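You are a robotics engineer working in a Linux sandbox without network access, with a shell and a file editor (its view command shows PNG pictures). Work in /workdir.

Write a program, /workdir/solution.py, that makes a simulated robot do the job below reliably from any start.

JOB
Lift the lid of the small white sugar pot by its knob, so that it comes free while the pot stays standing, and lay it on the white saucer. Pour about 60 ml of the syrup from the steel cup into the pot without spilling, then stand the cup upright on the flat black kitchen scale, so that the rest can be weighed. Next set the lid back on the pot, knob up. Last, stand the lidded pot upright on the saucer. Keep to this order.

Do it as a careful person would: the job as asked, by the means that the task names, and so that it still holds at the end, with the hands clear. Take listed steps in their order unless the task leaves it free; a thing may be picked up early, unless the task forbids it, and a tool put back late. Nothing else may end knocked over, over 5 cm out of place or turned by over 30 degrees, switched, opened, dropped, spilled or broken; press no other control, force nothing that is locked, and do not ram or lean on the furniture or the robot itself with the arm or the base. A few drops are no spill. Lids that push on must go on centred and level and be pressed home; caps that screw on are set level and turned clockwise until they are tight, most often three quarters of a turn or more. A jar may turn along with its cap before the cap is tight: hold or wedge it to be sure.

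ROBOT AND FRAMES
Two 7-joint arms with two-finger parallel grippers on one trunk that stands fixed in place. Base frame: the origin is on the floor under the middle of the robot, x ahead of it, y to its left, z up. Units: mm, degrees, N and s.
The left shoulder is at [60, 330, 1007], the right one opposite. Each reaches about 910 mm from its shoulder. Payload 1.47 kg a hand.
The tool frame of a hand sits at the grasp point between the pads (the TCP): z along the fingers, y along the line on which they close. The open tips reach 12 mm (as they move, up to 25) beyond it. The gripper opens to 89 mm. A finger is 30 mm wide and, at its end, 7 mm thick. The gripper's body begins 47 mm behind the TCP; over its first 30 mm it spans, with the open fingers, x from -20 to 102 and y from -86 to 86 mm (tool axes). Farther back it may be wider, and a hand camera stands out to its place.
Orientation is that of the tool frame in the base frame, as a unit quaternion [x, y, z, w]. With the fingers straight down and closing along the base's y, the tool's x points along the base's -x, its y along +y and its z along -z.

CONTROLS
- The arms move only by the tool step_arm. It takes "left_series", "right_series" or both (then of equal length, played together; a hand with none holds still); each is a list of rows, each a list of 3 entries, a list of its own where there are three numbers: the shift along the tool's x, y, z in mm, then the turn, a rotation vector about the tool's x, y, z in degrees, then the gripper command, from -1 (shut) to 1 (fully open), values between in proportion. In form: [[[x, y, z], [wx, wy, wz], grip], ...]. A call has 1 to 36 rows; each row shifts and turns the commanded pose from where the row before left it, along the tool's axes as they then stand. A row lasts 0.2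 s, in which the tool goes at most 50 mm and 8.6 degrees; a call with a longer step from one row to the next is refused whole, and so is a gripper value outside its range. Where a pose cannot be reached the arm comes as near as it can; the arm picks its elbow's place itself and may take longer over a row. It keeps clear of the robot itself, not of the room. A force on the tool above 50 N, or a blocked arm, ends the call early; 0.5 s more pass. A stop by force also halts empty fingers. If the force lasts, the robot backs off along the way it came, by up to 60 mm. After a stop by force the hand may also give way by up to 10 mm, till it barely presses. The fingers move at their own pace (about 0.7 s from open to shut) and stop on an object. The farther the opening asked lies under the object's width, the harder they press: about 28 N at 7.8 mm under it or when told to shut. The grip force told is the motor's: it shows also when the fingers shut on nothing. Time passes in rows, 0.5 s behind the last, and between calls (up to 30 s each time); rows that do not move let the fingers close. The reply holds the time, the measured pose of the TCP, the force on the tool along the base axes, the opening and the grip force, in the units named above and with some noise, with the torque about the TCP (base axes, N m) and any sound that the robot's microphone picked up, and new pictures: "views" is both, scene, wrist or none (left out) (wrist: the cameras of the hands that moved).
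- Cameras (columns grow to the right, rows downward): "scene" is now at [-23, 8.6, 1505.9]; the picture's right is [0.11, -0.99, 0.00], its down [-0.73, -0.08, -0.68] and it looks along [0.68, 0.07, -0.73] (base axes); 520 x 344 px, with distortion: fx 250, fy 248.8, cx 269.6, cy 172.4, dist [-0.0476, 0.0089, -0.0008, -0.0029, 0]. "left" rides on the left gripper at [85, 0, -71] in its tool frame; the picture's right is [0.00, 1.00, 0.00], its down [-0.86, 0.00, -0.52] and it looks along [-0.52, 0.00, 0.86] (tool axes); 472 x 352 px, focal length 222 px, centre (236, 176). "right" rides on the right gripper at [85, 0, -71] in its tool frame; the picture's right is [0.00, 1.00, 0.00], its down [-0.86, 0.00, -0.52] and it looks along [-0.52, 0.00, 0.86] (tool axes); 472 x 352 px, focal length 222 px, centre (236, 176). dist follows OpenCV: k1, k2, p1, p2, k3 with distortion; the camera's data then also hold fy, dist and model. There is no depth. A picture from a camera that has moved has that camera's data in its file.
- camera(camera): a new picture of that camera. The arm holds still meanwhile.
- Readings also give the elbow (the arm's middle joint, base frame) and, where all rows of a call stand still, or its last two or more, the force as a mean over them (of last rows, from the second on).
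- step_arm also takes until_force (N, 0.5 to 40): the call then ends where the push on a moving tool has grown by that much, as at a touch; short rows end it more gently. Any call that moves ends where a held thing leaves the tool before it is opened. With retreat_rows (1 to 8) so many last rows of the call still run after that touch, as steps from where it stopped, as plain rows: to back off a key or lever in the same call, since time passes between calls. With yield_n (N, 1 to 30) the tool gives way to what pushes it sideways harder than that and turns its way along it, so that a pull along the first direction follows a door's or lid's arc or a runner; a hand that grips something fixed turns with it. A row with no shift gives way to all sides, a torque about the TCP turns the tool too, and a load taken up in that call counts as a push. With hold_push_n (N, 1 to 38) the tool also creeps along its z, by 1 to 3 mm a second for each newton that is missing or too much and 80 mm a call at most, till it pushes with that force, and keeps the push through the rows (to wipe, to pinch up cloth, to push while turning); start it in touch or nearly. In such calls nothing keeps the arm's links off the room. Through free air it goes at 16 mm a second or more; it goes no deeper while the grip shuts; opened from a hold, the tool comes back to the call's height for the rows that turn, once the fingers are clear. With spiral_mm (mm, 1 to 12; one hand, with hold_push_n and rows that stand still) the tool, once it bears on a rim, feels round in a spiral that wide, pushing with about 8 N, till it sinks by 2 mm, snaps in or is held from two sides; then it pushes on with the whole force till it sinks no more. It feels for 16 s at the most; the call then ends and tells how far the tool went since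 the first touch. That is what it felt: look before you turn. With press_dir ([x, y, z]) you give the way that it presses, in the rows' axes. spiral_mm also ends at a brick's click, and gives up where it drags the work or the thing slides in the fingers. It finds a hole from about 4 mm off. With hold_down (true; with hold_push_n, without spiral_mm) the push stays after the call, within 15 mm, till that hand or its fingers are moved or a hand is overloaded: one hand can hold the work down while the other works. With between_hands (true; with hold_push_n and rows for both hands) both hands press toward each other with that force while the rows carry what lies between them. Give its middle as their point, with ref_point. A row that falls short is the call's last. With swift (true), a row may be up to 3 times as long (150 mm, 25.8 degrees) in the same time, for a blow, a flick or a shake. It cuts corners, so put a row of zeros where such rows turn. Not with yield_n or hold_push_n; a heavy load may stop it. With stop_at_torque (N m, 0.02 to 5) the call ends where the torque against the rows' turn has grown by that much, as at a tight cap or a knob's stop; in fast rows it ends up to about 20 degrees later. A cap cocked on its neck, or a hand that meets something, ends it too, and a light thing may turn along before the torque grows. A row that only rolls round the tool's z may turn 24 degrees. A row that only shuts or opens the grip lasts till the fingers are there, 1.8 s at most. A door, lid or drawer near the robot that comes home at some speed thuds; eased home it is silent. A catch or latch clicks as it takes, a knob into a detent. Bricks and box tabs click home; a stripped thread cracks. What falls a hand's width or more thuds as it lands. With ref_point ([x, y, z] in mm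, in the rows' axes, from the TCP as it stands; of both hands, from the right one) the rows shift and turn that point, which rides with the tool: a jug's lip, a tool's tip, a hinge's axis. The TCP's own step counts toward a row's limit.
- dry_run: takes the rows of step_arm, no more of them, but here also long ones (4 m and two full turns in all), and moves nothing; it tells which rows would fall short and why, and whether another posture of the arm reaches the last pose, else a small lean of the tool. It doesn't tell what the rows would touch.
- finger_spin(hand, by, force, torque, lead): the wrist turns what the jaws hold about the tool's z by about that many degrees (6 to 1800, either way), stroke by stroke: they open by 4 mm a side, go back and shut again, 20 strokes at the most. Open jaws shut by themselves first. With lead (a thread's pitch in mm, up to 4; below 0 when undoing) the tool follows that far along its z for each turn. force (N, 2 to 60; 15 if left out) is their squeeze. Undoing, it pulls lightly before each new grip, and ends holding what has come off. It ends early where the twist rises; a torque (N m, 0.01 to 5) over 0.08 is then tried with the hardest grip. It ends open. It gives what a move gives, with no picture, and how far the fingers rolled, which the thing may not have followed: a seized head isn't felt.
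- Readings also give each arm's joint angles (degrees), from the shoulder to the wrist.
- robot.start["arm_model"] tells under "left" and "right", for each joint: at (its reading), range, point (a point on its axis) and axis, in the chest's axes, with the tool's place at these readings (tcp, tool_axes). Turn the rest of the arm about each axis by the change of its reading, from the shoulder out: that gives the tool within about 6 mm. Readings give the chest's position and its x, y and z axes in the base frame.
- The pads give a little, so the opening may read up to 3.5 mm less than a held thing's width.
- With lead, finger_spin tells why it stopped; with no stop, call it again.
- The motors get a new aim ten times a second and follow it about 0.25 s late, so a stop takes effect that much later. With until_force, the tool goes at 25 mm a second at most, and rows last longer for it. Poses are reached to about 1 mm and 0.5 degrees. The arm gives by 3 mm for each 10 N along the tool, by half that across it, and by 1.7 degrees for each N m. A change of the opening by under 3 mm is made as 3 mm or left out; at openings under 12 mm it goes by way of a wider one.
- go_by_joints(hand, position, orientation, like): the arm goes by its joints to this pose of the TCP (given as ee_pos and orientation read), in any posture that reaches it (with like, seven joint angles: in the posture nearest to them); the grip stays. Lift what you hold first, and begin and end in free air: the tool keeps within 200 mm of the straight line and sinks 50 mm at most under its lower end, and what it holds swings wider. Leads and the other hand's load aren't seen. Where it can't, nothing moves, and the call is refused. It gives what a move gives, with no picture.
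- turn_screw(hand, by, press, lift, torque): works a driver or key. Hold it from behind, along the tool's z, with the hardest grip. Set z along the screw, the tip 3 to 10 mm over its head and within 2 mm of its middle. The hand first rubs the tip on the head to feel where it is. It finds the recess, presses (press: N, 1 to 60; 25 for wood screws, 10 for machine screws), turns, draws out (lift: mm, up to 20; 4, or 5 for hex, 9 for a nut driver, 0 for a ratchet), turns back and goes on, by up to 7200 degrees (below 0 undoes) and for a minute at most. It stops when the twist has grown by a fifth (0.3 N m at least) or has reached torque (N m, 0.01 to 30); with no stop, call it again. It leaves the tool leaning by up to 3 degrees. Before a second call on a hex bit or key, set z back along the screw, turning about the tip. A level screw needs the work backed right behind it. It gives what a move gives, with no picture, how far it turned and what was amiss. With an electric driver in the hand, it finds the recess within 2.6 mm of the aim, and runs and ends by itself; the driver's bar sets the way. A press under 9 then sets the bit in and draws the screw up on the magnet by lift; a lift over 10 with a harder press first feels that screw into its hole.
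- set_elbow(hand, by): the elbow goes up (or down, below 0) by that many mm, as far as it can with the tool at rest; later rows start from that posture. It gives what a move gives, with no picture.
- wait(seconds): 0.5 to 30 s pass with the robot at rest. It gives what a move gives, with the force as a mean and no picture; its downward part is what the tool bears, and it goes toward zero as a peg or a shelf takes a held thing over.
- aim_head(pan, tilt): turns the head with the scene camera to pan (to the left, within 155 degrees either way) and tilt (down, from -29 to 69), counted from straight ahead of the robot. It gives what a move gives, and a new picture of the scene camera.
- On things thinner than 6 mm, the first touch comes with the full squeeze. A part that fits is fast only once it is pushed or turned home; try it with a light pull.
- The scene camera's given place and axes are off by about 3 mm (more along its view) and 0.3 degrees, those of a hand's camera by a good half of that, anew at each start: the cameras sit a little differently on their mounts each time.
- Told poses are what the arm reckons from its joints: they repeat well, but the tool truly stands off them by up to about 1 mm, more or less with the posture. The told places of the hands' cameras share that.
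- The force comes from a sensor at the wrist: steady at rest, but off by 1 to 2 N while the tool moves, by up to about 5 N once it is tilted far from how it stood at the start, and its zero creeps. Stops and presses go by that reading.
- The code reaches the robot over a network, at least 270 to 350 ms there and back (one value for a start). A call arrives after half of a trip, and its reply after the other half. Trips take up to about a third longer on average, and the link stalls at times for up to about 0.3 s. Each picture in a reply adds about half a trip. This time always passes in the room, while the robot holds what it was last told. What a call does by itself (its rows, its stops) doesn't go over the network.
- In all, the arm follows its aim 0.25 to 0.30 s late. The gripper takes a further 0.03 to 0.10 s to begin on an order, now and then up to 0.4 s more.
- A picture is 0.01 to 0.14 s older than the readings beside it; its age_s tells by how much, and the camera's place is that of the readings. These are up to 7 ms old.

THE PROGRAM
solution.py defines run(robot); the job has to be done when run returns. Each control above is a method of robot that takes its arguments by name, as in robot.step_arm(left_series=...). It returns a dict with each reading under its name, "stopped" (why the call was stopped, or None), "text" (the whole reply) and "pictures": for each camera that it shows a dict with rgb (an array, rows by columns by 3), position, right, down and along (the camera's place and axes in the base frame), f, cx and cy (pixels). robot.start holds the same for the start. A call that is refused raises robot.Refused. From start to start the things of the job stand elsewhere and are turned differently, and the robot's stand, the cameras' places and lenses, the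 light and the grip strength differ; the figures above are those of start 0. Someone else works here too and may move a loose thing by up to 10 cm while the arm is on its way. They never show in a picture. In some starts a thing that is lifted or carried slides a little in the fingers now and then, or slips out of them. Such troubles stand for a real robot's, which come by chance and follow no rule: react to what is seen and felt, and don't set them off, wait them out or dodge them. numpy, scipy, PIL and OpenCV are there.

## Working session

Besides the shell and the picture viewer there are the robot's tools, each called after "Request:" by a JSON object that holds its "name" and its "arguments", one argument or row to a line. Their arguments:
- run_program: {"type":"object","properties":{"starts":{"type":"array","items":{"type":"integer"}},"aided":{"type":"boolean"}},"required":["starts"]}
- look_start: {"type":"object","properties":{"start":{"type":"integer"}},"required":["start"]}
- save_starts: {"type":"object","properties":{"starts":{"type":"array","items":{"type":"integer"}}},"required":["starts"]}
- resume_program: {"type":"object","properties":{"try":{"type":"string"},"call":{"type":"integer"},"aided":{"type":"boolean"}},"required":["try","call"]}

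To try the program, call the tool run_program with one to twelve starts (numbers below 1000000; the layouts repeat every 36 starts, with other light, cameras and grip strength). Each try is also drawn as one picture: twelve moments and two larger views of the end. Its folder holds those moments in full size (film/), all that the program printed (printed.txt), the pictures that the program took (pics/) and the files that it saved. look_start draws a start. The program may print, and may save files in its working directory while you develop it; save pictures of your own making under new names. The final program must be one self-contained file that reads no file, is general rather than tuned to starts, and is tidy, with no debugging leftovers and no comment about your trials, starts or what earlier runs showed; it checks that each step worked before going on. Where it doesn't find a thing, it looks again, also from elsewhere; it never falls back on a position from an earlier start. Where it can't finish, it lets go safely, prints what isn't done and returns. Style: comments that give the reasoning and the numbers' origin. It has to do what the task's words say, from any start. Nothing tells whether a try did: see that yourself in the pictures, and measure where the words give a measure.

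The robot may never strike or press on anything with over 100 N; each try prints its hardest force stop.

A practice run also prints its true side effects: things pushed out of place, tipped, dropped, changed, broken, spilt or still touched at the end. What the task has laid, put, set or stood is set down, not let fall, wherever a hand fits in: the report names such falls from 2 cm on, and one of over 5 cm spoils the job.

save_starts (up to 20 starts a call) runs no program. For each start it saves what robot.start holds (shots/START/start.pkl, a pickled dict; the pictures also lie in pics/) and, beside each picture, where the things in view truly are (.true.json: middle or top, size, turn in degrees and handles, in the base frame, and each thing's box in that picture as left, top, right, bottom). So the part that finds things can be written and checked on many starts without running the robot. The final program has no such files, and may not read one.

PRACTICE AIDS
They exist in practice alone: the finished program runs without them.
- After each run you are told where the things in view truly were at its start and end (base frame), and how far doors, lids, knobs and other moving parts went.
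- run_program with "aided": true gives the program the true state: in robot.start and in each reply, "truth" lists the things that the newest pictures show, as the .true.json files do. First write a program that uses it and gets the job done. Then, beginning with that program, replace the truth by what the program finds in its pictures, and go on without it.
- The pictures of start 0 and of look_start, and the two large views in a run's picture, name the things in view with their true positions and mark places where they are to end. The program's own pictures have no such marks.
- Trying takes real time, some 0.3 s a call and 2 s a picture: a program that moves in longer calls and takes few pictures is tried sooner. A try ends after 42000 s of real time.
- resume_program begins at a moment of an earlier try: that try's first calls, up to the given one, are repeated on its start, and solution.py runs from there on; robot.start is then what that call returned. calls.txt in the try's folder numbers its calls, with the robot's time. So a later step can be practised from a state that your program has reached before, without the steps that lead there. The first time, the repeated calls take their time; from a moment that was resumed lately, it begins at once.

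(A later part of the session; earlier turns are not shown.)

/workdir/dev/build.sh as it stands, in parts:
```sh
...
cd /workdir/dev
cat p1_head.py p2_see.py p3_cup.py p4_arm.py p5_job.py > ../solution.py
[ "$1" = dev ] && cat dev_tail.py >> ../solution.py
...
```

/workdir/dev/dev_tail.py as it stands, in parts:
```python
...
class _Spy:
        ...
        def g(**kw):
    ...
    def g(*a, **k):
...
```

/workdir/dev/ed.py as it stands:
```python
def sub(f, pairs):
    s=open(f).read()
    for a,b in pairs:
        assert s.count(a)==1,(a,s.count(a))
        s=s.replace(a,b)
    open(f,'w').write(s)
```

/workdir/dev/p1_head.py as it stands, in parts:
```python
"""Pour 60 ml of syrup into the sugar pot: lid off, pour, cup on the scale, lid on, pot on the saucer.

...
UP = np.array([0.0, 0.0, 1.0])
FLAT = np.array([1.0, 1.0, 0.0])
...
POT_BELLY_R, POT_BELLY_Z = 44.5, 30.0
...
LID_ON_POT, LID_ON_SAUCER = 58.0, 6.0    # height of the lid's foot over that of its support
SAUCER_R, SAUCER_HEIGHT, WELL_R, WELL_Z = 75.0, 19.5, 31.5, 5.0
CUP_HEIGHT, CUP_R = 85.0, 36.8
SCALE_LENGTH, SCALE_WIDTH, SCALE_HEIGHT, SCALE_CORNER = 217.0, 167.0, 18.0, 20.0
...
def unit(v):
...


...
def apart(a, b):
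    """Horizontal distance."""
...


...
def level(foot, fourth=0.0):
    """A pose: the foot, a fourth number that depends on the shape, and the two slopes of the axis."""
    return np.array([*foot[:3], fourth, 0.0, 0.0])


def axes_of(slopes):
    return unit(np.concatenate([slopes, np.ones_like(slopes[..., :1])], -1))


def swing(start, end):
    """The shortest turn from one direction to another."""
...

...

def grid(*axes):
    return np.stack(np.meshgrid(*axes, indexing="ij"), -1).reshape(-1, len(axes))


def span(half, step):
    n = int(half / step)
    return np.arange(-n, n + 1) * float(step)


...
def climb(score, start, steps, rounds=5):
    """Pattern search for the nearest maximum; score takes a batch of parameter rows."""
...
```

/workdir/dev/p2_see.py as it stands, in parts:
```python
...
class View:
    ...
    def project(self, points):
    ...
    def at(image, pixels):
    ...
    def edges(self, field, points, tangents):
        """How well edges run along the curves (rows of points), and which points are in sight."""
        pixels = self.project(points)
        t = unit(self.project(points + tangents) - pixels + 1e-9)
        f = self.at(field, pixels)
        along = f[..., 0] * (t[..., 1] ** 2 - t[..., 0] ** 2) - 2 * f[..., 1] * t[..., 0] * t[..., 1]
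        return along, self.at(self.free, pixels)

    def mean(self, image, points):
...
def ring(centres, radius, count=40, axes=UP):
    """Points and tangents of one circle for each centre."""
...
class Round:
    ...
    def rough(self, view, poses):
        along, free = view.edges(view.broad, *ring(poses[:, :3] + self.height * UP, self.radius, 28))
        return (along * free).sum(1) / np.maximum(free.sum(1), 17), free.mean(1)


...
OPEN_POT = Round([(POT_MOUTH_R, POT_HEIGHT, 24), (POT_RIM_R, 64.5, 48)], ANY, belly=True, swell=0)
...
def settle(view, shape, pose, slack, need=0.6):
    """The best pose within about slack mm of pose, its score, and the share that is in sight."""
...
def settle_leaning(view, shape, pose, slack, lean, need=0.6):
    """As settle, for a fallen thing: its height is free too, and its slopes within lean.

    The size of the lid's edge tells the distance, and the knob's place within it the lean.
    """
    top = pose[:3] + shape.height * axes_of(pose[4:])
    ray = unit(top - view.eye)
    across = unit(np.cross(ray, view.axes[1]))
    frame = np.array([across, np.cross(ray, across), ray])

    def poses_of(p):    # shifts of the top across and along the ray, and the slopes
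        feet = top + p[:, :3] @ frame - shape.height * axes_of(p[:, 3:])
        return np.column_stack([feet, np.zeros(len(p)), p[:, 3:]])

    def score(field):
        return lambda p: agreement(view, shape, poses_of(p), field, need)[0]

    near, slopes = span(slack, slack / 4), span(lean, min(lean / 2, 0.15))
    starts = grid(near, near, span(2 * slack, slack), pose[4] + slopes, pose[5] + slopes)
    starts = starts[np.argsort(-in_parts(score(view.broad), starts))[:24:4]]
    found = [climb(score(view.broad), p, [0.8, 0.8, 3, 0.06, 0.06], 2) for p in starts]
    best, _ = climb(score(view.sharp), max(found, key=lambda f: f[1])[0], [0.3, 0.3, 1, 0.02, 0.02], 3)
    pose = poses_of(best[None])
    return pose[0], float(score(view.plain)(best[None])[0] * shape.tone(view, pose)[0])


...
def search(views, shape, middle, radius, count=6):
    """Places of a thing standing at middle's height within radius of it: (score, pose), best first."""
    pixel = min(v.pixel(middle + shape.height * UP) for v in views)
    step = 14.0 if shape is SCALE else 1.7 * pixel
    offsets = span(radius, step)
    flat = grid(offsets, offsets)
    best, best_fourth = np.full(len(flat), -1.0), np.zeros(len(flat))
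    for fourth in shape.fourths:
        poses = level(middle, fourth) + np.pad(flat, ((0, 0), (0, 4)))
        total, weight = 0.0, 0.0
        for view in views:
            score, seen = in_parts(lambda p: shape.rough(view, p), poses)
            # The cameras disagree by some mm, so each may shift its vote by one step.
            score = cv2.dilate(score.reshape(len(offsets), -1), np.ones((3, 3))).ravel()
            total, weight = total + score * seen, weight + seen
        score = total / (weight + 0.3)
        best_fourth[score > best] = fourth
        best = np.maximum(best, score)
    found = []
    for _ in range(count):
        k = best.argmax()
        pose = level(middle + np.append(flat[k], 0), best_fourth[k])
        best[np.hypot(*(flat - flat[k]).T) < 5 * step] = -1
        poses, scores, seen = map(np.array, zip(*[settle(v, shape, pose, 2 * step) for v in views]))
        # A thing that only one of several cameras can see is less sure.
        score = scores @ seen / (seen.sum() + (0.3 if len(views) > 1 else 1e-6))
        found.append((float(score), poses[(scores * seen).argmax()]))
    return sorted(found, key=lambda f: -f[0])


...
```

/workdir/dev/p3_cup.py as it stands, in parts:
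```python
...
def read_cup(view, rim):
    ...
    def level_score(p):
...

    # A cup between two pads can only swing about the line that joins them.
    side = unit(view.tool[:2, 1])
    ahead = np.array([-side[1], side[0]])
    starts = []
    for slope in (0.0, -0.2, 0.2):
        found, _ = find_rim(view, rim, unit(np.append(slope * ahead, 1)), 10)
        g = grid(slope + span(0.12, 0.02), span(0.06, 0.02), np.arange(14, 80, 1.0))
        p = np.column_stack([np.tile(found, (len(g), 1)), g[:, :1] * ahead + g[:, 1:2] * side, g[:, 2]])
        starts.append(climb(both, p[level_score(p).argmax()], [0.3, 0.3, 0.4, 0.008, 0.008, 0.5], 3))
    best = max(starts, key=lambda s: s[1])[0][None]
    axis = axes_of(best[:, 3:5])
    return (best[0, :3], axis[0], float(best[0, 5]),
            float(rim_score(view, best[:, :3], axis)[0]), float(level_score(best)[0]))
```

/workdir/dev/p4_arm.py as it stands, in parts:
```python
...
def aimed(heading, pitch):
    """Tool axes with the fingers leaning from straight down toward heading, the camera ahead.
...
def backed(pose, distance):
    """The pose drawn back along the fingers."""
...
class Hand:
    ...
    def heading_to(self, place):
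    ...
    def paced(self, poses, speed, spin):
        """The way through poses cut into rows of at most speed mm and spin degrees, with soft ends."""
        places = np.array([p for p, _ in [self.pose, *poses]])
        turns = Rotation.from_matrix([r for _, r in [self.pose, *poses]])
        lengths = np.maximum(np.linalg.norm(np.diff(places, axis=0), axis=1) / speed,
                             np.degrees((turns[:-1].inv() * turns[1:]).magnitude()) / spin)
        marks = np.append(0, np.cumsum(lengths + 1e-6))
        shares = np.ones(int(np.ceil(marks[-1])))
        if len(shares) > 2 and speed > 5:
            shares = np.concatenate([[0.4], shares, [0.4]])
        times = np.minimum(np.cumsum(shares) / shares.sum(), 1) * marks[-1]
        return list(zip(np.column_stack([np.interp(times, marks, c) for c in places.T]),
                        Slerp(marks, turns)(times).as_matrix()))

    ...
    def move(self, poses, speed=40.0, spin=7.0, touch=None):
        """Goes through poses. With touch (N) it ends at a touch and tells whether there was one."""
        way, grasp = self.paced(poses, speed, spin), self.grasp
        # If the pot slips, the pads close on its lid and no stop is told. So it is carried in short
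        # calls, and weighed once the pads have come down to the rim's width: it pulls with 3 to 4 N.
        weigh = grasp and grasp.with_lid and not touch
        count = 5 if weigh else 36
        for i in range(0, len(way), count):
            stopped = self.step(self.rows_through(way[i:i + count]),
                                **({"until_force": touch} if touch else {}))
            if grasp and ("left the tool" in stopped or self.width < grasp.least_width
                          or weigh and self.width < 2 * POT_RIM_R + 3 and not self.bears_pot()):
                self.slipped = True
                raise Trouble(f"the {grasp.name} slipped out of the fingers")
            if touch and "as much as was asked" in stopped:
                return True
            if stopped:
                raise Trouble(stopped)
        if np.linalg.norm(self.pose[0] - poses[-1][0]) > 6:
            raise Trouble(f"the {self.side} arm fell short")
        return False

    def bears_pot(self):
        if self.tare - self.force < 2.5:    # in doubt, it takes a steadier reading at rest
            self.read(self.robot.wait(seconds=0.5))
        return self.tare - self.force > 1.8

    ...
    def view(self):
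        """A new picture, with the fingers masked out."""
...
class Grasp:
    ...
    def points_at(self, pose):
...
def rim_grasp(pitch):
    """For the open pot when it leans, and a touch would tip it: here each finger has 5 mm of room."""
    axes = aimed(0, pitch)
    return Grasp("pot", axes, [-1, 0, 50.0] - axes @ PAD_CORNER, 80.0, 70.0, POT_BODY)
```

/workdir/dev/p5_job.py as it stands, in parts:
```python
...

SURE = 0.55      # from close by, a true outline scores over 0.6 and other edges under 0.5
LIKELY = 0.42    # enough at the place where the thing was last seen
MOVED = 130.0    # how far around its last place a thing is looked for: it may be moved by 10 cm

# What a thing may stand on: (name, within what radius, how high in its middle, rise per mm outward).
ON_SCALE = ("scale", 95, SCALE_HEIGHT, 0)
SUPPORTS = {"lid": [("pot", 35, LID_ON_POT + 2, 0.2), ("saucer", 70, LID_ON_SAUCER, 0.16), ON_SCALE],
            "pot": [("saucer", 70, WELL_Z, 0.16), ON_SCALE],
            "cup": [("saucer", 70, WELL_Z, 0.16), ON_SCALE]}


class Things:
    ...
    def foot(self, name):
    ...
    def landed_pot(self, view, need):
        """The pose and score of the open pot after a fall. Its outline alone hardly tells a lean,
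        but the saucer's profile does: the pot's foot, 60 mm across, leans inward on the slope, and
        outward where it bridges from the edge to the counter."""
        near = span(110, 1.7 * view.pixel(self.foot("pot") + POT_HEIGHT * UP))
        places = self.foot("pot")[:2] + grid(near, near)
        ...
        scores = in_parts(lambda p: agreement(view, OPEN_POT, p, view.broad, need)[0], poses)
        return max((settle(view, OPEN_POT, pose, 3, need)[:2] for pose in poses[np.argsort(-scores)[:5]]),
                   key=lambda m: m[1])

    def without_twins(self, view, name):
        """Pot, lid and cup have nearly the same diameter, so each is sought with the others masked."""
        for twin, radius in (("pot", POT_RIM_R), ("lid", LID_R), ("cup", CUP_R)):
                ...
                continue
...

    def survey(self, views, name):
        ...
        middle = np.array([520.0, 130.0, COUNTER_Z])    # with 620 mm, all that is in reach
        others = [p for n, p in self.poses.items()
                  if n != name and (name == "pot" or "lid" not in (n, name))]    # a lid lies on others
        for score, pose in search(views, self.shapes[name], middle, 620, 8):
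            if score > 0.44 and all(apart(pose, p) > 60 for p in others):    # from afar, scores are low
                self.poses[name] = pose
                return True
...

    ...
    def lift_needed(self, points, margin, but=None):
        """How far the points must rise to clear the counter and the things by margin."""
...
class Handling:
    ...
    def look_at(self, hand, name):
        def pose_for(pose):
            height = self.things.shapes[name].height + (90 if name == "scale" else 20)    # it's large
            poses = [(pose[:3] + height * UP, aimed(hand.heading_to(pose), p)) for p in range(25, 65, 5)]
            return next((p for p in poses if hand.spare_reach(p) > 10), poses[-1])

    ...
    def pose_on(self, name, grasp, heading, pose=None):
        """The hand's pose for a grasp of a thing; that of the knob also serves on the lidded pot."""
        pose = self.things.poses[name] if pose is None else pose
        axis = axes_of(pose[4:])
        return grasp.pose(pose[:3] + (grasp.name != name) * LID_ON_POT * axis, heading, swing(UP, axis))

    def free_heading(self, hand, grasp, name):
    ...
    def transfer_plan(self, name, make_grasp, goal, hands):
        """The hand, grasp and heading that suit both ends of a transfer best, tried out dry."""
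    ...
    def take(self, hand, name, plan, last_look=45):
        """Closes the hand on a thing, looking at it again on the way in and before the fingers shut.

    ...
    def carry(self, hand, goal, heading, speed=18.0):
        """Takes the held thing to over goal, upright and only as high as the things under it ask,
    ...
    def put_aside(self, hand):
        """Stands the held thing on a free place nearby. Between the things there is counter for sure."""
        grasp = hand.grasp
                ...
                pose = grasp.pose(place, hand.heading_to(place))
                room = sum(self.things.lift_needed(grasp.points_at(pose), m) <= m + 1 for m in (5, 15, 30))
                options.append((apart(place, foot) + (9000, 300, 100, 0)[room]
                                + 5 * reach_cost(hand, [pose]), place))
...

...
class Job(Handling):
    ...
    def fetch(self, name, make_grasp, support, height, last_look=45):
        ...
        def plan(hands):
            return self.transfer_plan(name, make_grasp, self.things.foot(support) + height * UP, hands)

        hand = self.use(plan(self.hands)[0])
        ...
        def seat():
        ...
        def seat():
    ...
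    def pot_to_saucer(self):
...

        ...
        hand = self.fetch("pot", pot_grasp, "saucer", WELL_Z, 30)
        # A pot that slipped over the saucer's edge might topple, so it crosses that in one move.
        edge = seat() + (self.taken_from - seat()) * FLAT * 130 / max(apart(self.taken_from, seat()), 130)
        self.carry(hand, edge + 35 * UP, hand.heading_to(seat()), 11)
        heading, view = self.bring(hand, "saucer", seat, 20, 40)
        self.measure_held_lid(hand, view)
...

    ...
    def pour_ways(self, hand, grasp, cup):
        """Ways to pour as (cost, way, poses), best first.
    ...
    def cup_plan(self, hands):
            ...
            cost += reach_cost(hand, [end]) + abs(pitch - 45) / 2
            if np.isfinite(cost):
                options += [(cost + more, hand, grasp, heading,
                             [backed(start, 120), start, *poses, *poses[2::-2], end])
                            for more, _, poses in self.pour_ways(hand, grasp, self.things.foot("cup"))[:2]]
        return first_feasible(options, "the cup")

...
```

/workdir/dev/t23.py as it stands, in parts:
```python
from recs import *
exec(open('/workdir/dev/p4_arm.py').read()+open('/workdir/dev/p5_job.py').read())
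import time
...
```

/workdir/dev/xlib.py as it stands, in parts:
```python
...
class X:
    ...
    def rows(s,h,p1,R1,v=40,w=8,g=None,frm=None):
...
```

```bash
cd /workdir/dev; python3 - <<'E'
from ed import sub
sub('p1_head.py',[
('"""Pour 60 ml of syrup into the sugar pot: lid off, pour, cup on the scale, lid on, pot on the saucer.','"""Lid off the sugar pot, 60 ml of syrup in, cup on the scale, lid on, pot on the saucer.'),
('SAUCER_R, SAUCER_HEIGHT, WELL_R, WELL_Z = 75.0, 19.5, 31.5, 5.0','SAUCER_R, SAUCER_HEIGHT, WELL_Z = 75.0, 19.5, 5.0'),
('"""A pose: the foot, a fourth number that depends on the shape, and the two slopes of the axis."""','"""A thing\'s pose: its foot, a fourth number that depends on the shape, and two slopes."""'),
('''def axes_of(slopes):
''','''def axes_of(slopes):
    """The unit axes that have these slopes along x and y."""
'''),
('''def grid(*axes):
''','''def grid(*axes):
    """All combinations of the values, as rows."""
'''),
('''def span(half, step):
''','''def span(half, step):
    """Steps from -half to half, through zero."""
'''),
])
sub('p2_see.py',[
('''        t = unit(self.project(points + tangents) - pixels + 1e-9)
        f = self.at(field, pixels)
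        along = f[..., 0] * (t[..., 1] ** 2 - t[..., 0] ** 2) - 2 * f[..., 1] * t[..., 0] * t[..., 1]
        return along, self.at(self.free, pixels)
''','''        x, y = np.moveaxis(unit(self.project(points + tangents) - pixels + 1e-9), -1, 0)
        cos, sin = np.moveaxis(self.at(field, pixels), -1, 0)
        return cos * (y * y - x * x) - 2 * sin * x * y, self.at(self.free, pixels)
'''),
('''        along, free = view.edges(view.broad, *ring(poses[:, :3] + self.height * UP, self.radius, 28))
''','''        top = ring(poses[:, :3] + self.height * UP, self.radius, 28)
        along, free = view.edges(view.broad, *top)
'''),
('''    best, _ = climb(score(view.sharp), max(found, key=lambda f: f[1])[0], [0.3, 0.3, 1, 0.02, 0.02], 3)
''','''    best, _ = max(found, key=lambda f: f[1])
    best, _ = climb(score(view.sharp), best, [0.3, 0.3, 1, 0.02, 0.02], 3)
'''),
('"""Places of a thing standing at middle\'s height within radius of it: (score, pose), best first."""','"""(score, pose) of a thing standing within radius of middle and at its height, best first."""'),
])
sub('p3_cup.py',[
('''        p = np.column_stack([np.tile(found, (len(g), 1)), g[:, :1] * ahead + g[:, 1:2] * side, g[:, 2]])
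        starts.append(climb(both, p[level_score(p).argmax()], [0.3, 0.3, 0.4, 0.008, 0.008, 0.5], 3))
''','''        p = np.column_stack([np.tile(found, (len(g), 1)), g[:, :2] @ [ahead, side], g[:, 2]])
        start = p[level_score(p).argmax()]
        starts.append(climb(both, start, [0.3, 0.3, 0.4, 0.008, 0.008, 0.5], 3))
'''),
])
sub('p4_arm.py',[
('"""The way through poses cut into rows of at most speed mm and spin degrees, with soft ends."""','"""The way through poses in rows of at most speed mm and spin degrees, with soft ends."""'),
('''        # If the pot slips, the pads close on its lid and no stop is told. So it is carried in short
        # calls, and weighed once the pads have come down to the rim's width: it pulls with 3 to 4 N.
''','''        # If the pot slips, the pads may close on its lid with no stop told. So it is carried in
        # short calls, and weighed once the opening has come down to the rim's width.
'''),
('''    def bears_pot(self):
''','''    def bears_pot(self):
        """The filled pot pulls with over 3 N, its lid alone with under 1 N."""
'''),
('"""For the open pot when it leans, and a touch would tip it: here each finger has 5 mm of room."""','"""For the open pot when it leans, and a touch would tip it: each finger has 5 mm of room."""'),
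])
sub('p5_job.py',[
('''# What a thing may stand on: (name, within what radius, how high in its middle, rise per mm outward).
ON_SCALE = ("scale", 95, SCALE_HEIGHT, 0)
SUPPORTS = {"lid": [("pot", 35, LID_ON_POT + 2, 0.2), ("saucer", 70, LID_ON_SAUCER, 0.16), ON_SCALE],
            "pot": [("saucer", 70, WELL_Z, 0.16), ON_SCALE],
            "cup": [("saucer", 70, WELL_Z, 0.16), ON_SCALE]}
''','''# What a thing may stand on: (name, within what radius, height in the middle, rise per mm outward).
ON_SCALE, ON_SAUCER = ("scale", 95, SCALE_HEIGHT, 0), ("saucer", 70, WELL_Z, 0.16)
SUPPORTS = {"pot": [ON_SAUCER, ON_SCALE], "cup": [ON_SAUCER, ON_SCALE],
            "lid": [("pot", 35, LID_ON_POT + 2, 0.2), ("saucer", 70, LID_ON_SAUCER, 0.16),
                    ON_SCALE]}
'''),
('''        return max((settle(view, OPEN_POT, pose, 3, need)[:2] for pose in poses[np.argsort(-scores)[:5]]),
                   key=lambda m: m[1])
''','''        found = [settle(view, OPEN_POT, poses[k], 3, need)[:2] for k in np.argsort(-scores)[:5]]
        return max(found, key=lambda f: f[1])
'''),
('"""Pot, lid and cup have nearly the same diameter, so each is sought with the others masked."""','"""Pot, lid and cup have nearly one diameter, so each is sought with the others masked."""'),
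('''        others = [p for n, p in self.poses.items()
                  if n != name and (name == "pot" or "lid" not in (n, name))]    # a lid lies on others
        for score, pose in search(views, self.shapes[name], middle, 620, 8):
            if score > 0.44 and all(apart(pose, p) > 60 for p in others):    # from afar, scores are low
''','''        # Two things don't share a place, unless one is the lid, which may lie on another.
        others = [p for n, p in self.poses.items()
                  if n != name and (name == "pot" or "lid" not in (n, name))]
        for score, pose in search(views, self.shapes[name], middle, 620, 8):
            if score > FROM_AFAR and all(apart(pose, p) > 60 for p in others):
'''),
('''MOVED = 130.0 ''','''FROM_AFAR = 0.44  # with a few mm to a pixel, faint outlines score less
MOVED = 130.0 '''),
('''            height = self.things.shapes[name].height + (90 if name == "scale" else 20)    # it's large
            poses = [(pose[:3] + height * UP, aimed(hand.heading_to(pose), p)) for p in range(25, 65, 5)]
''','''            gap = 90 if name == "scale" else 20    # the scale fits into the picture from higher up
            over = pose[:3] + (self.things.shapes[name].height + gap) * UP
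            poses = [(over, aimed(hand.heading_to(pose), pitch)) for pitch in range(25, 65, 5)]
'''),
('"""The hand\'s pose for a grasp of a thing; that of the knob also serves on the lidded pot."""','"""The hand\'s pose for a grasp of a thing; the knob\'s also serves on the lidded pot."""'),
('''        return grasp.pose(pose[:3] + (grasp.name != name) * LID_ON_POT * axis, heading, swing(UP, axis))
''','''        foot = pose[:3] + (grasp.name != name) * LID_ON_POT * axis
        return grasp.pose(foot, heading, swing(UP, axis))
'''),
('"""Closes the hand on a thing, looking at it again on the way in and before the fingers shut.','"""Closes the hand on a thing, looking again on the way in and before the fingers shut.'),
('"""Stands the held thing on a free place nearby. Between the things there is counter for sure."""','"""Stands the held thing nearby, between the things, where there is counter for sure."""'),
('''                room = sum(self.things.lift_needed(grasp.points_at(pose), m) <= m + 1 for m in (5, 15, 30))
''','''                points = grasp.points_at(pose)
                room = sum(self.things.lift_needed(points, m) <= m + 1 for m in (5, 15, 30))
'''),
('''            return self.transfer_plan(name, make_grasp, self.things.foot(support) + height * UP, hands)
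''','''            goal = self.things.foot(support) + height * UP
            return self.transfer_plan(name, make_grasp, goal, hands)
'''),
('''        # A pot that slipped over the saucer's edge might topple, so it crosses that in one move.
        edge = seat() + (self.taken_from - seat()) * FLAT * 130 / max(apart(self.taken_from, seat()), 130)
        self.carry(hand, edge + 35 * UP, hand.heading_to(seat()), 11)
''','''        # Over the saucer's edge it has nothing level under it, so it crosses that in one move.
        clear, away = SAUCER_R + POT_BELLY_R + 10, (self.taken_from - seat()) * FLAT
        beside = seat() + away * clear / max(np.linalg.norm(away), clear)
        self.carry(hand, beside + 35 * UP, hand.heading_to(seat()), 11)
'''),
('''            if np.isfinite(cost):
                options += [(cost + more, hand, grasp, heading,
                             [backed(start, 120), start, *poses, *poses[2::-2], end])
                            for more, _, poses in self.pour_ways(hand, grasp, self.things.foot("cup"))[:2]]
''','''            if np.isfinite(cost):
                for more, _, poses in self.pour_ways(hand, grasp, self.things.foot("cup"))[:2]:
                    whole = [backed(start, 120), start, *poses, *poses[2::-2], end]
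                    options.append((cost + more, hand, grasp, heading, whole))
'''),
('''SURE = 0.55      # from close by, a true outline scores over 0.6 and other edges under 0.5
LIKELY = 0.42    # enough at the place where the thing was last seen
FROM_AFAR = 0.44  # with a few mm to a pixel, faint outlines score less
MOVED = 130.0    # how far''','''SURE = 0.55         # from close by, a true outline scores over 0.6 and other edges under 0.5
LIKELY = 0.42       # enough at the place where the thing was last seen
FROM_AFAR = 0.44    # with a few mm to a pixel, faint outlines score less
MOVED = 130.0       # how far'''),
])
E
./build.sh; awk 'length>100{print FILENAME": "FNR": "length}' ../solution.py; python3 t23.py | sed -n '1p;9p'; python3 t25.py; ./build.sh dev
```

```text
1500 ../solution.py
1 mid err [-1.4 -0.9  1.2] tilt 27.0 24 0.4 [8.2]
25 mid err [ 0.7 -2.4  1.2] tilt 22.0 22 0.3 [8.7]
1584 ../solution.py
```

Request:
{"name": "run_program", "arguments": {
  "starts": [1018,2030,3004,4015,5020,6036,7052,80080,90017,123454,555555,777778],
  "aided": true
}}

```text
start 1018: the program ran to its end; ended at 364 s after 164 calls; force stops 0; side effects: none; picture: runs/022_start1018/film.png
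truly, at the start (base frame, mm): sugar bowl lid middle [760.0, 100.0, 976.0], turned 0.0 degrees; saucer middle [775.0, 418.0, 910.0], turned -158.0 degrees; steel grounds cup middle [711.0, -94.0, 943.0], turned 129.0 degrees; sugar bowl middle [760.0, 100.0, 932.0], turned 0.0 degrees; kitchen scale pan top [692.0, -270.0, 918.0], turned 90.0 degrees
truly, at the end (base frame, mm): sugar bowl lid middle [775.0, 418.0, 982.0], turned 22.0 degrees; saucer middle [775.0, 418.0, 910.0], turned -158.0 degrees; steel grounds cup middle [691.0, -270.0, 961.0], turned 136.0 degrees; sugar bowl middle [775.0, 418.0, 939.0], turned 25.0 degrees; kitchen scale pan top [692.0, -270.0, 918.0], turned 90.0 degrees
truly, parts that move: kitchen scale tare button slides from 0 (shut) to 2 (open) mm: -0 at the start, -0 to -0 on the way, -0 at the end; top near back drawers near drawer slides from 0 (shut) to 475 (open) mm: 0 at the start, 0 to 0 on the way, 0 at the end; second near back drawers near drawer slides from 0 (shut) to 475 (open) mm: 0 at the start, 0 to 0 on the way, 0 at the end
Done, with about 59 ml poured.

start 2030: the program ran to its end; ended at 265 s after 129 calls; force stops 0; side effects: none; picture: runs/022_start2030/film.png
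truly, at the start (base frame, mm): sugar bowl lid middle [680.0, 239.0, 976.0], turned 0.0 degrees; saucer middle [752.0, 460.0, 910.0], turned 174.0 degrees; steel grounds cup middle [521.0, 37.0, 943.0], turned -102.0 degrees; sugar bowl middle [680.0, 239.0, 932.0], turned 0.0 degrees; kitchen scale pan top [612.0, -131.0, 918.0], turned 90.0 degrees; kitchen scale middle [630.0, -131.0, 909.0], turned 90.0 degrees
truly, at the end (base frame, mm): sugar bowl lid middle [754.0, 460.0, 982.0], turned 19.0 degrees; saucer middle [752.0, 460.0, 910.0], turned 174.0 degrees; steel grounds cup middle [611.0, -132.0, 961.0], turned -110.0 degrees; sugar bowl middle [755.0, 460.0, 939.0], turned 18.0 degrees; kitchen scale pan top [612.0, -131.0, 918.0], turned 90.0 degrees
truly, parts that move: kitchen scale tare button slides from 0 (shut) to 2 (open) mm: -0 at the start, -0 to -0 on the way, -0 at the end; top near back drawers near drawer slides from 0 (shut) to 475 (open) mm: 0 at the start, 0 to 0 on the way, 0 at the end; second near back drawers near drawer slides from 0 (shut) to 475 (open) mm: 0 at the start, 0 to 0 on the way, 0 at the end
Done, with about 57 ml poured.

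start 3004: the program ran to its end; ended at 269 s after 138 calls; force stops 0; side effects: none; picture: runs/022_start3004/film.png
truly, at the start (base frame, mm): sugar bowl lid middle [730.0, 198.0, 976.0], turned 0.0 degrees; saucer middle [565.0, 292.0, 910.0], turned -54.0 degrees; steel grounds cup middle [526.0, -3.0, 943.0], turned -145.0 degrees; sugar bowl middle [730.0, 198.0, 932.0], turned 0.0 degrees; kitchen scale pan top [662.0, -172.0, 918.0], turned 90.0 degrees; kitchen scale middle [680.0, -172.0, 909.0], turned 90.0 degrees
truly, at the end (base frame, mm): sugar bowl lid middle [566.0, 291.0, 982.0], turned 7.0 degrees; saucer middle [565.0, 292.0, 910.0], turned -54.0 degrees; steel grounds cup middle [662.0, -172.0, 961.0], turned -143.0 degrees; sugar bowl middle [566.0, 292.0, 939.0], turned 7.0 degrees; kitchen scale pan top [662.0, -172.0, 918.0], turned 90.0 degrees
truly, parts that move: kitchen scale tare button slides from 0 (shut) to 2 (open) mm: -0 at the start, -0 to -0 on the way, -0 at the end; top near back drawers near drawer slides from 0 (shut) to 475 (open) mm: 0 at the start, 0 to 0 on the way, 0 at the end; second near back drawers near drawer slides from 0 (shut) to 475 (open) mm: 0 at the start, 0 to 0 on the way, 0 at the end
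Done, with about 59 ml poured.

start 4015: the program ran to its end; ended at 283 s after 135 calls; force stops 0; side effects: none; picture: runs/022_start4015/film.png
truly, at the start (base frame, mm): sugar bowl lid middle [730.0, 165.0, 976.0], turned 0.0 degrees; saucer middle [521.0, 343.0, 910.0], turned -99.0 degrees; steel grounds cup middle [908.0, -128.0, 943.0], turned -48.0 degrees; sugar bowl middle [730.0, 165.0, 932.0], turned 0.0 degrees; kitchen scale pan top [662.0, -205.0, 918.0], turned 90.0 degrees
truly, at the end (base frame, mm): sugar bowl lid middle [522.0, 343.0, 982.0], turned 16.0 degrees; saucer middle [521.0, 343.0, 910.0], turned -99.0 degrees; steel grounds cup middle [661.0, -204.0, 961.0], turned -48.0 degrees; sugar bowl middle [521.0, 343.0, 939.0], turned 16.0 degrees; kitchen scale pan top [662.0, -205.0, 918.0], turned 90.0 degrees
truly, parts that move: kitchen scale tare button slides from 0 (shut) to 2 (open) mm: -0 at the start, -0 to -0 on the way, -0 at the end; top near back drawers near drawer slides from 0 (shut) to 475 (open) mm: 0 at the start, 0 to 0 on the way, 0 at the end; second near back drawers near drawer slides from 0 (shut) to 475 (open) mm: 0 at the start, 0 to 0 on the way, 0 at the end
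Done, with about 60 ml poured.

start 5020: the program ran to its end; ended at 229 s after 120 calls; force stops 0; side effects: none; picture: runs/022_start5020/film.png
truly, at the start (base frame, mm): sugar bowl lid middle [730.0, 198.0, 976.0], turned 0.0 degrees; saucer middle [565.0, 292.0, 910.0], turned -54.0 degrees; steel grounds cup middle [526.0, -3.0, 943.0], turned -145.0 degrees; sugar bowl middle [730.0, 198.0, 932.0], turned 0.0 degrees; kitchen scale pan top [662.0, -172.0, 918.0], turned 90.0 degrees; kitchen scale middle [680.0, -172.0, 909.0], turned 90.0 degrees
truly, at the end (base frame, mm): sugar bowl lid middle [566.0, 293.0, 982.0], turned 7.0 degrees; saucer middle [565.0, 292.0, 910.0], turned -54.0 degrees; steel grounds cup middle [663.0, -173.0, 961.0], turned -149.0 degrees; sugar bowl middle [566.0, 294.0, 939.0], turned 7.0 degrees; kitchen scale pan top [662.0, -172.0, 918.0], turned 90.0 degrees
truly, parts that move: kitchen scale tare button slides from 0 (shut) to 2 (open) mm: -0 at the start, -0 to -0 on the way, -0 at the end; top near back drawers near drawer slides from 0 (shut) to 475 (open) mm: 0 at the start, 0 to 0 on the way, 0 at the end; second near back drawers near drawer slides from 0 (shut) to 475 (open) mm: 0 at the start, 0 to 0 on the way, 0 at the end
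Done, with about 58 ml poured.

start 6036: the program ran to its end; ended at 312 s after 153 calls; force stops 0; side effects: none; picture: runs/022_start6036/film.png
truly, at the start (base frame, mm): sugar bowl lid middle [609.0, 150.0, 976.0], turned 0.0 degrees; saucer middle [476.0, 398.0, 910.0], turned 170.0 degrees; steel grounds cup middle [577.0, 50.0, 943.0], turned 91.0 degrees; sugar bowl middle [609.0, 150.0, 932.0], turned 0.0 degrees; kitchen scale pan top [541.0, -220.0, 918.0], turned 90.0 degrees; kitchen scale middle [559.0, -220.0, 909.0], turned 90.0 degrees; kitchen scale tare button middle [645.0, -165.0, 919.0], slid to -0.0 (shut 0.0, open 2.0)
truly, at the end (base frame, mm): sugar bowl lid middle [476.0, 398.0, 982.0], turned 28.0 degrees; saucer middle [476.0, 398.0, 910.0], turned 170.0 degrees; steel grounds cup middle [540.0, -221.0, 961.0], turned 53.0 degrees; sugar bowl middle [477.0, 398.0, 939.0], turned 27.0 degrees; kitchen scale pan top [541.0, -220.0, 918.0], turned 90.0 degrees
truly, parts that move: kitchen scale tare button slides from 0 (shut) to 2 (open) mm: -0 at the start, -0 to -0 on the way, -0 at the end; top near back drawers near drawer slides from 0 (shut) to 475 (open) mm: 0 at the start, 0 to 0 on the way, 0 at the end; second near back drawers near drawer slides from 0 (shut) to 475 (open) mm: 0 at the start, 0 to 0 on the way, 0 at the end
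105s c53 p17 TROUBLE the left arm fell short
Done, with about 57 ml poured.

start 7052: the program ran to its end; ended at 243 s after 127 calls; force stops 0; side effects: none; picture: runs/022_start7052/film.png
truly, at the start (base frame, mm): sugar bowl lid middle [753.0, 100.0, 976.0], turned 0.0 degrees; saucer middle [731.0, 321.0, 910.0], turned 44.0 degrees; steel grounds cup middle [520.0, -100.0, 943.0], turned 111.0 degrees; sugar bowl middle [753.0, 100.0, 932.0], turned 0.0 degrees; kitchen scale pan top [685.0, -270.0, 918.0], turned 90.0 degrees
truly, at the end (base frame, mm): sugar bowl lid middle [733.0, 321.0, 982.0], turned 15.0 degrees; saucer middle [731.0, 321.0, 910.0], turned 44.0 degrees; steel grounds cup middle [685.0, -270.0, 961.0], turned 111.0 degrees; sugar bowl middle [733.0, 321.0, 939.0], turned 18.0 degrees; kitchen scale pan top [685.0, -270.0, 918.0], turned 90.0 degrees
truly, parts that move: kitchen scale tare button slides from 0 (shut) to 2 (open) mm: -0 at the start, -0 to -0 on the way, -0 at the end; top near back drawers near drawer slides from 0 (shut) to 475 (open) mm: 0 at the start, 0 to 0 on the way, 0 at the end; second near back drawers near drawer slides from 0 (shut) to 475 (open) mm: 0 at the start, 0 to 0 on the way, 0 at the end
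Done, with about 58 ml poured.

start 80080: the program ran to its end; ended at 235 s after 121 calls; force stops 0; side effects: none; picture: runs/022_start80080/film.png
truly, at the start (base frame, mm): sugar bowl lid middle [730.0, 198.0, 976.0], turned 0.0 degrees; saucer middle [565.0, 292.0, 910.0], turned -54.0 degrees; steel grounds cup middle [526.0, -3.0, 943.0], turned -145.0 degrees; sugar bowl middle [730.0, 198.0, 932.0], turned 0.0 degrees; kitchen scale pan top [662.0, -172.0, 918.0], turned 90.0 degrees
truly, at the end (base frame, mm): sugar bowl lid middle [566.0, 292.0, 982.0], turned 10.0 degrees; saucer middle [565.0, 292.0, 910.0], turned -54.0 degrees; steel grounds cup middle [662.0, -173.0, 961.0], turned -145.0 degrees; sugar bowl middle [565.0, 293.0, 939.0], turned 7.0 degrees; kitchen scale pan top [662.0, -172.0, 918.0], turned 90.0 degrees
truly, parts that move: kitchen scale tare button slides from 0 (shut) to 2 (open) mm: -0 at the start, -0 to -0 on the way, -0 at the end; top near back drawers near drawer slides from 0 (shut) to 475 (open) mm: 0 at the start, 0 to 0 on the way, 0 at the end; second near back drawers near drawer slides from 0 (shut) to 475 (open) mm: 0 at the start, 0 to 0 on the way, 0 at the end
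Done, with about 58 ml poured.

start 90017: the program ran to its end; ended at 260 s after 130 calls; force stops 0; side effects: none; picture: runs/022_start90017/film.png
truly, at the start (base frame, mm): sugar bowl lid middle [599.0, 50.0, 976.0], turned 0.0 degrees; saucer middle [615.0, 325.0, 910.0], turned 7.0 degrees; steel grounds cup middle [511.0, -151.0, 943.0], turned 30.0 degrees; sugar bowl middle [599.0, 50.0, 932.0], turned 0.0 degrees; kitchen scale pan top [531.0, -320.0, 918.0], turned 90.0 degrees
truly, at the end (base frame, mm): sugar bowl lid middle [616.0, 325.0, 982.0], turned 27.0 degrees; saucer middle [615.0, 325.0, 910.0], turned 7.0 degrees; steel grounds cup middle [532.0, -322.0, 961.0], turned 23.0 degrees; sugar bowl middle [616.0, 325.0, 939.0], turned 28.0 degrees; kitchen scale pan top [531.0, -320.0, 918.0], turned 90.0 degrees; kitchen scale middle [549.0, -320.0, 909.0], turned 90.0 degrees
truly, parts that move: kitchen scale tare button slides from 0 (shut) to 2 (open) mm: -0 at the start, -0 to -0 on the way, -0 at the end; top near back drawers near drawer slides from 0 (shut) to 475 (open) mm: 0 at the start, 0 to 0 on the way, 0 at the end; second near back drawers near drawer slides from 0 (shut) to 475 (open) mm: 0 at the start, 0 to 0 on the way, 0 at the end
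Done, with about 63 ml poured.

start 123454: the program ran to its end; ended at 522 s after 279 calls; force stops 0; side effects: none; picture: runs/022_start123454/film.png
truly, at the start (base frame, mm): sugar bowl lid middle [760.0, 100.0, 976.0], turned 0.0 degrees; saucer middle [775.0, 418.0, 910.0], turned -158.0 degrees; steel grounds cup middle [711.0, -94.0, 943.0], turned 129.0 degrees; sugar bowl middle [760.0, 100.0, 932.0], turned 0.0 degrees; kitchen scale pan top [692.0, -270.0, 918.0], turned 90.0 degrees
truly, at the end (base frame, mm): sugar bowl lid middle [777.0, 417.0, 982.0], turned 23.0 degrees; saucer middle [775.0, 418.0, 910.0], turned -158.0 degrees; steel grounds cup middle [691.0, -271.0, 961.0], turned 118.0 degrees; sugar bowl middle [777.0, 418.0, 939.0], turned 24.0 degrees; kitchen scale pan top [692.0, -270.0, 918.0], turned 90.0 degrees
truly, parts that move: kitchen scale tare button slides from 0 (shut) to 2 (open) mm: -0 at the start, -0 to -0 on the way, -0 at the end; top near back drawers near drawer slides from 0 (shut) to 475 (open) mm: 0 at the start, 0 to 0 on the way, 0 at the end; second near back drawers near drawer slides from 0 (shut) to 475 (open) mm: 0 at the start, 0 to 0 on the way, 0 at the end
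82s c43 p16 TROUBLE couldn't take the lid
140s c79 p29 TROUBLE couldn't take the lid
199s c115 p42 TROUBLE couldn't take the lid
260s c151 p55 TROUBLE couldn't take the lid
Done, with about 60 ml poured.

start 555555: the program ran to its end; ended at 235 s after 120 calls; force stops 0; side effects: none; picture: runs/022_start555555/film.png
truly, at the start (base frame, mm): sugar bowl lid middle [581.0, 100.0, 976.0], turned 0.0 degrees; saucer middle [565.0, 386.0, 910.0], turned 4.0 degrees; steel grounds cup middle [481.0, -86.0, 943.0], turned -27.0 degrees; sugar bowl middle [581.0, 100.0, 932.0], turned 0.0 degrees; kitchen scale pan top [513.0, -270.0, 918.0], turned 90.0 degrees; kitchen scale middle [531.0, -270.0, 909.0], turned 90.0 degrees; kitchen scale tare button middle [617.0, -215.0, 919.0], slid to -0.0 (shut 0.0, open 2.0)
truly, at the end (base frame, mm): sugar bowl lid middle [566.0, 386.0, 982.0], turned 29.0 degrees; saucer middle [565.0, 386.0, 910.0], turned 4.0 degrees; steel grounds cup middle [514.0, -271.0, 961.0], turned -35.0 degrees; sugar bowl middle [566.0, 386.0, 939.0], turned 30.0 degrees; kitchen scale pan top [513.0, -270.0, 918.0], turned 90.0 degrees; kitchen scale middle [531.0, -270.0, 909.0], turned 90.0 degrees
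truly, parts that move: kitchen scale tare button slides from 0 (shut) to 2 (open) mm: -0 at the start, -0 to -0 on the way, -0 at the end; top near back drawers near drawer slides from 0 (shut) to 475 (open) mm: 0 at the start, 0 to 0 on the way, 0 at the end; second near back drawers near drawer slides from 0 (shut) to 475 (open) mm: 0 at the start, 0 to 0 on the way, 0 at the end
Done, with about 57 ml poured.

start 777778: the program ran to its end; ended at 269 s after 131 calls; force stops 0; side effects: none; picture: runs/022_start777778/film.png
truly, at the start (base frame, mm): sugar bowl lid middle [320.0, 461.0, 976.0], turned 45.0 degrees; saucer middle [137.0, 595.0, 910.0], turned 140.0 degrees; steel grounds cup middle [632.0, 465.0, 943.0], turned 128.0 degrees; sugar bowl middle [320.0, 461.0, 932.0], turned 45.0 degrees; kitchen scale pan top [533.0, 151.0, 918.0], turned 135.0 degrees; kitchen scale middle [546.0, 164.0, 909.0], turned 135.0 degrees; kitchen scale tare button middle [568.0, 264.0, 919.0], slid to -0.0 (shut 0.0, open 2.0)
truly, at the end (base frame, mm): sugar bowl lid middle [139.0, 598.0, 982.0], turned 91.0 degrees; saucer middle [137.0, 595.0, 910.0], turned 140.0 degrees; steel grounds cup middle [535.0, 152.0, 961.0], turned 95.0 degrees; sugar bowl middle [138.0, 597.0, 939.0], turned 92.0 degrees; kitchen scale pan top [533.0, 151.0, 918.0], turned 135.0 degrees; paper cup middle [369.0, 793.0, 956.0], turned 45.0 degrees; kitchen scale tare button middle [568.0, 264.0, 919.0], slid to -0.0 (shut 0.0, open 2.0)
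truly, parts that move: kitchen scale tare button slides from 0 (shut) to 2 (open) mm: -0 at the start, -0 to -0 on the way, -0 at the end; top near back drawers near drawer slides from 0 (shut) to 475 (open) mm: 0 at the start, 0 to 0 on the way, 0 at the end; second near back drawers near drawer slides from 0 (shut) to 475 (open) mm: 0 at the start, 0 to 0 on the way, 0 at the end
Done, with about 58 ml poured.
```

```bash
cd /workdir/dev; ls; ls runs | tail -30
```

```text
build.sh
data.py
dev_tail.py
disp.py
e1.py
e2.py
e3.py
e4.py
e5.py
ed.py
mk.sh
mkresume.py
mont.py
p1_head.py
p2_see.py
p3_cup.py
p4_arm.py
p4_v15.py
p5_job.py
p5_old.py
p5_v15.py
pics.py
recs.py
see.py
t1.py
t10.py
t11.py
t12.py
t13.py
t14.py
t15.py
t16.py
t17.py
t18.py
t19.py
t2.py
t20.py
t21.py
t22.py
t23.py
t24.py
t25.py
t3.py
t4.py
t5.py
t6.py
t7.py
t8.py
t9.py
vt.py
xlib.py
```

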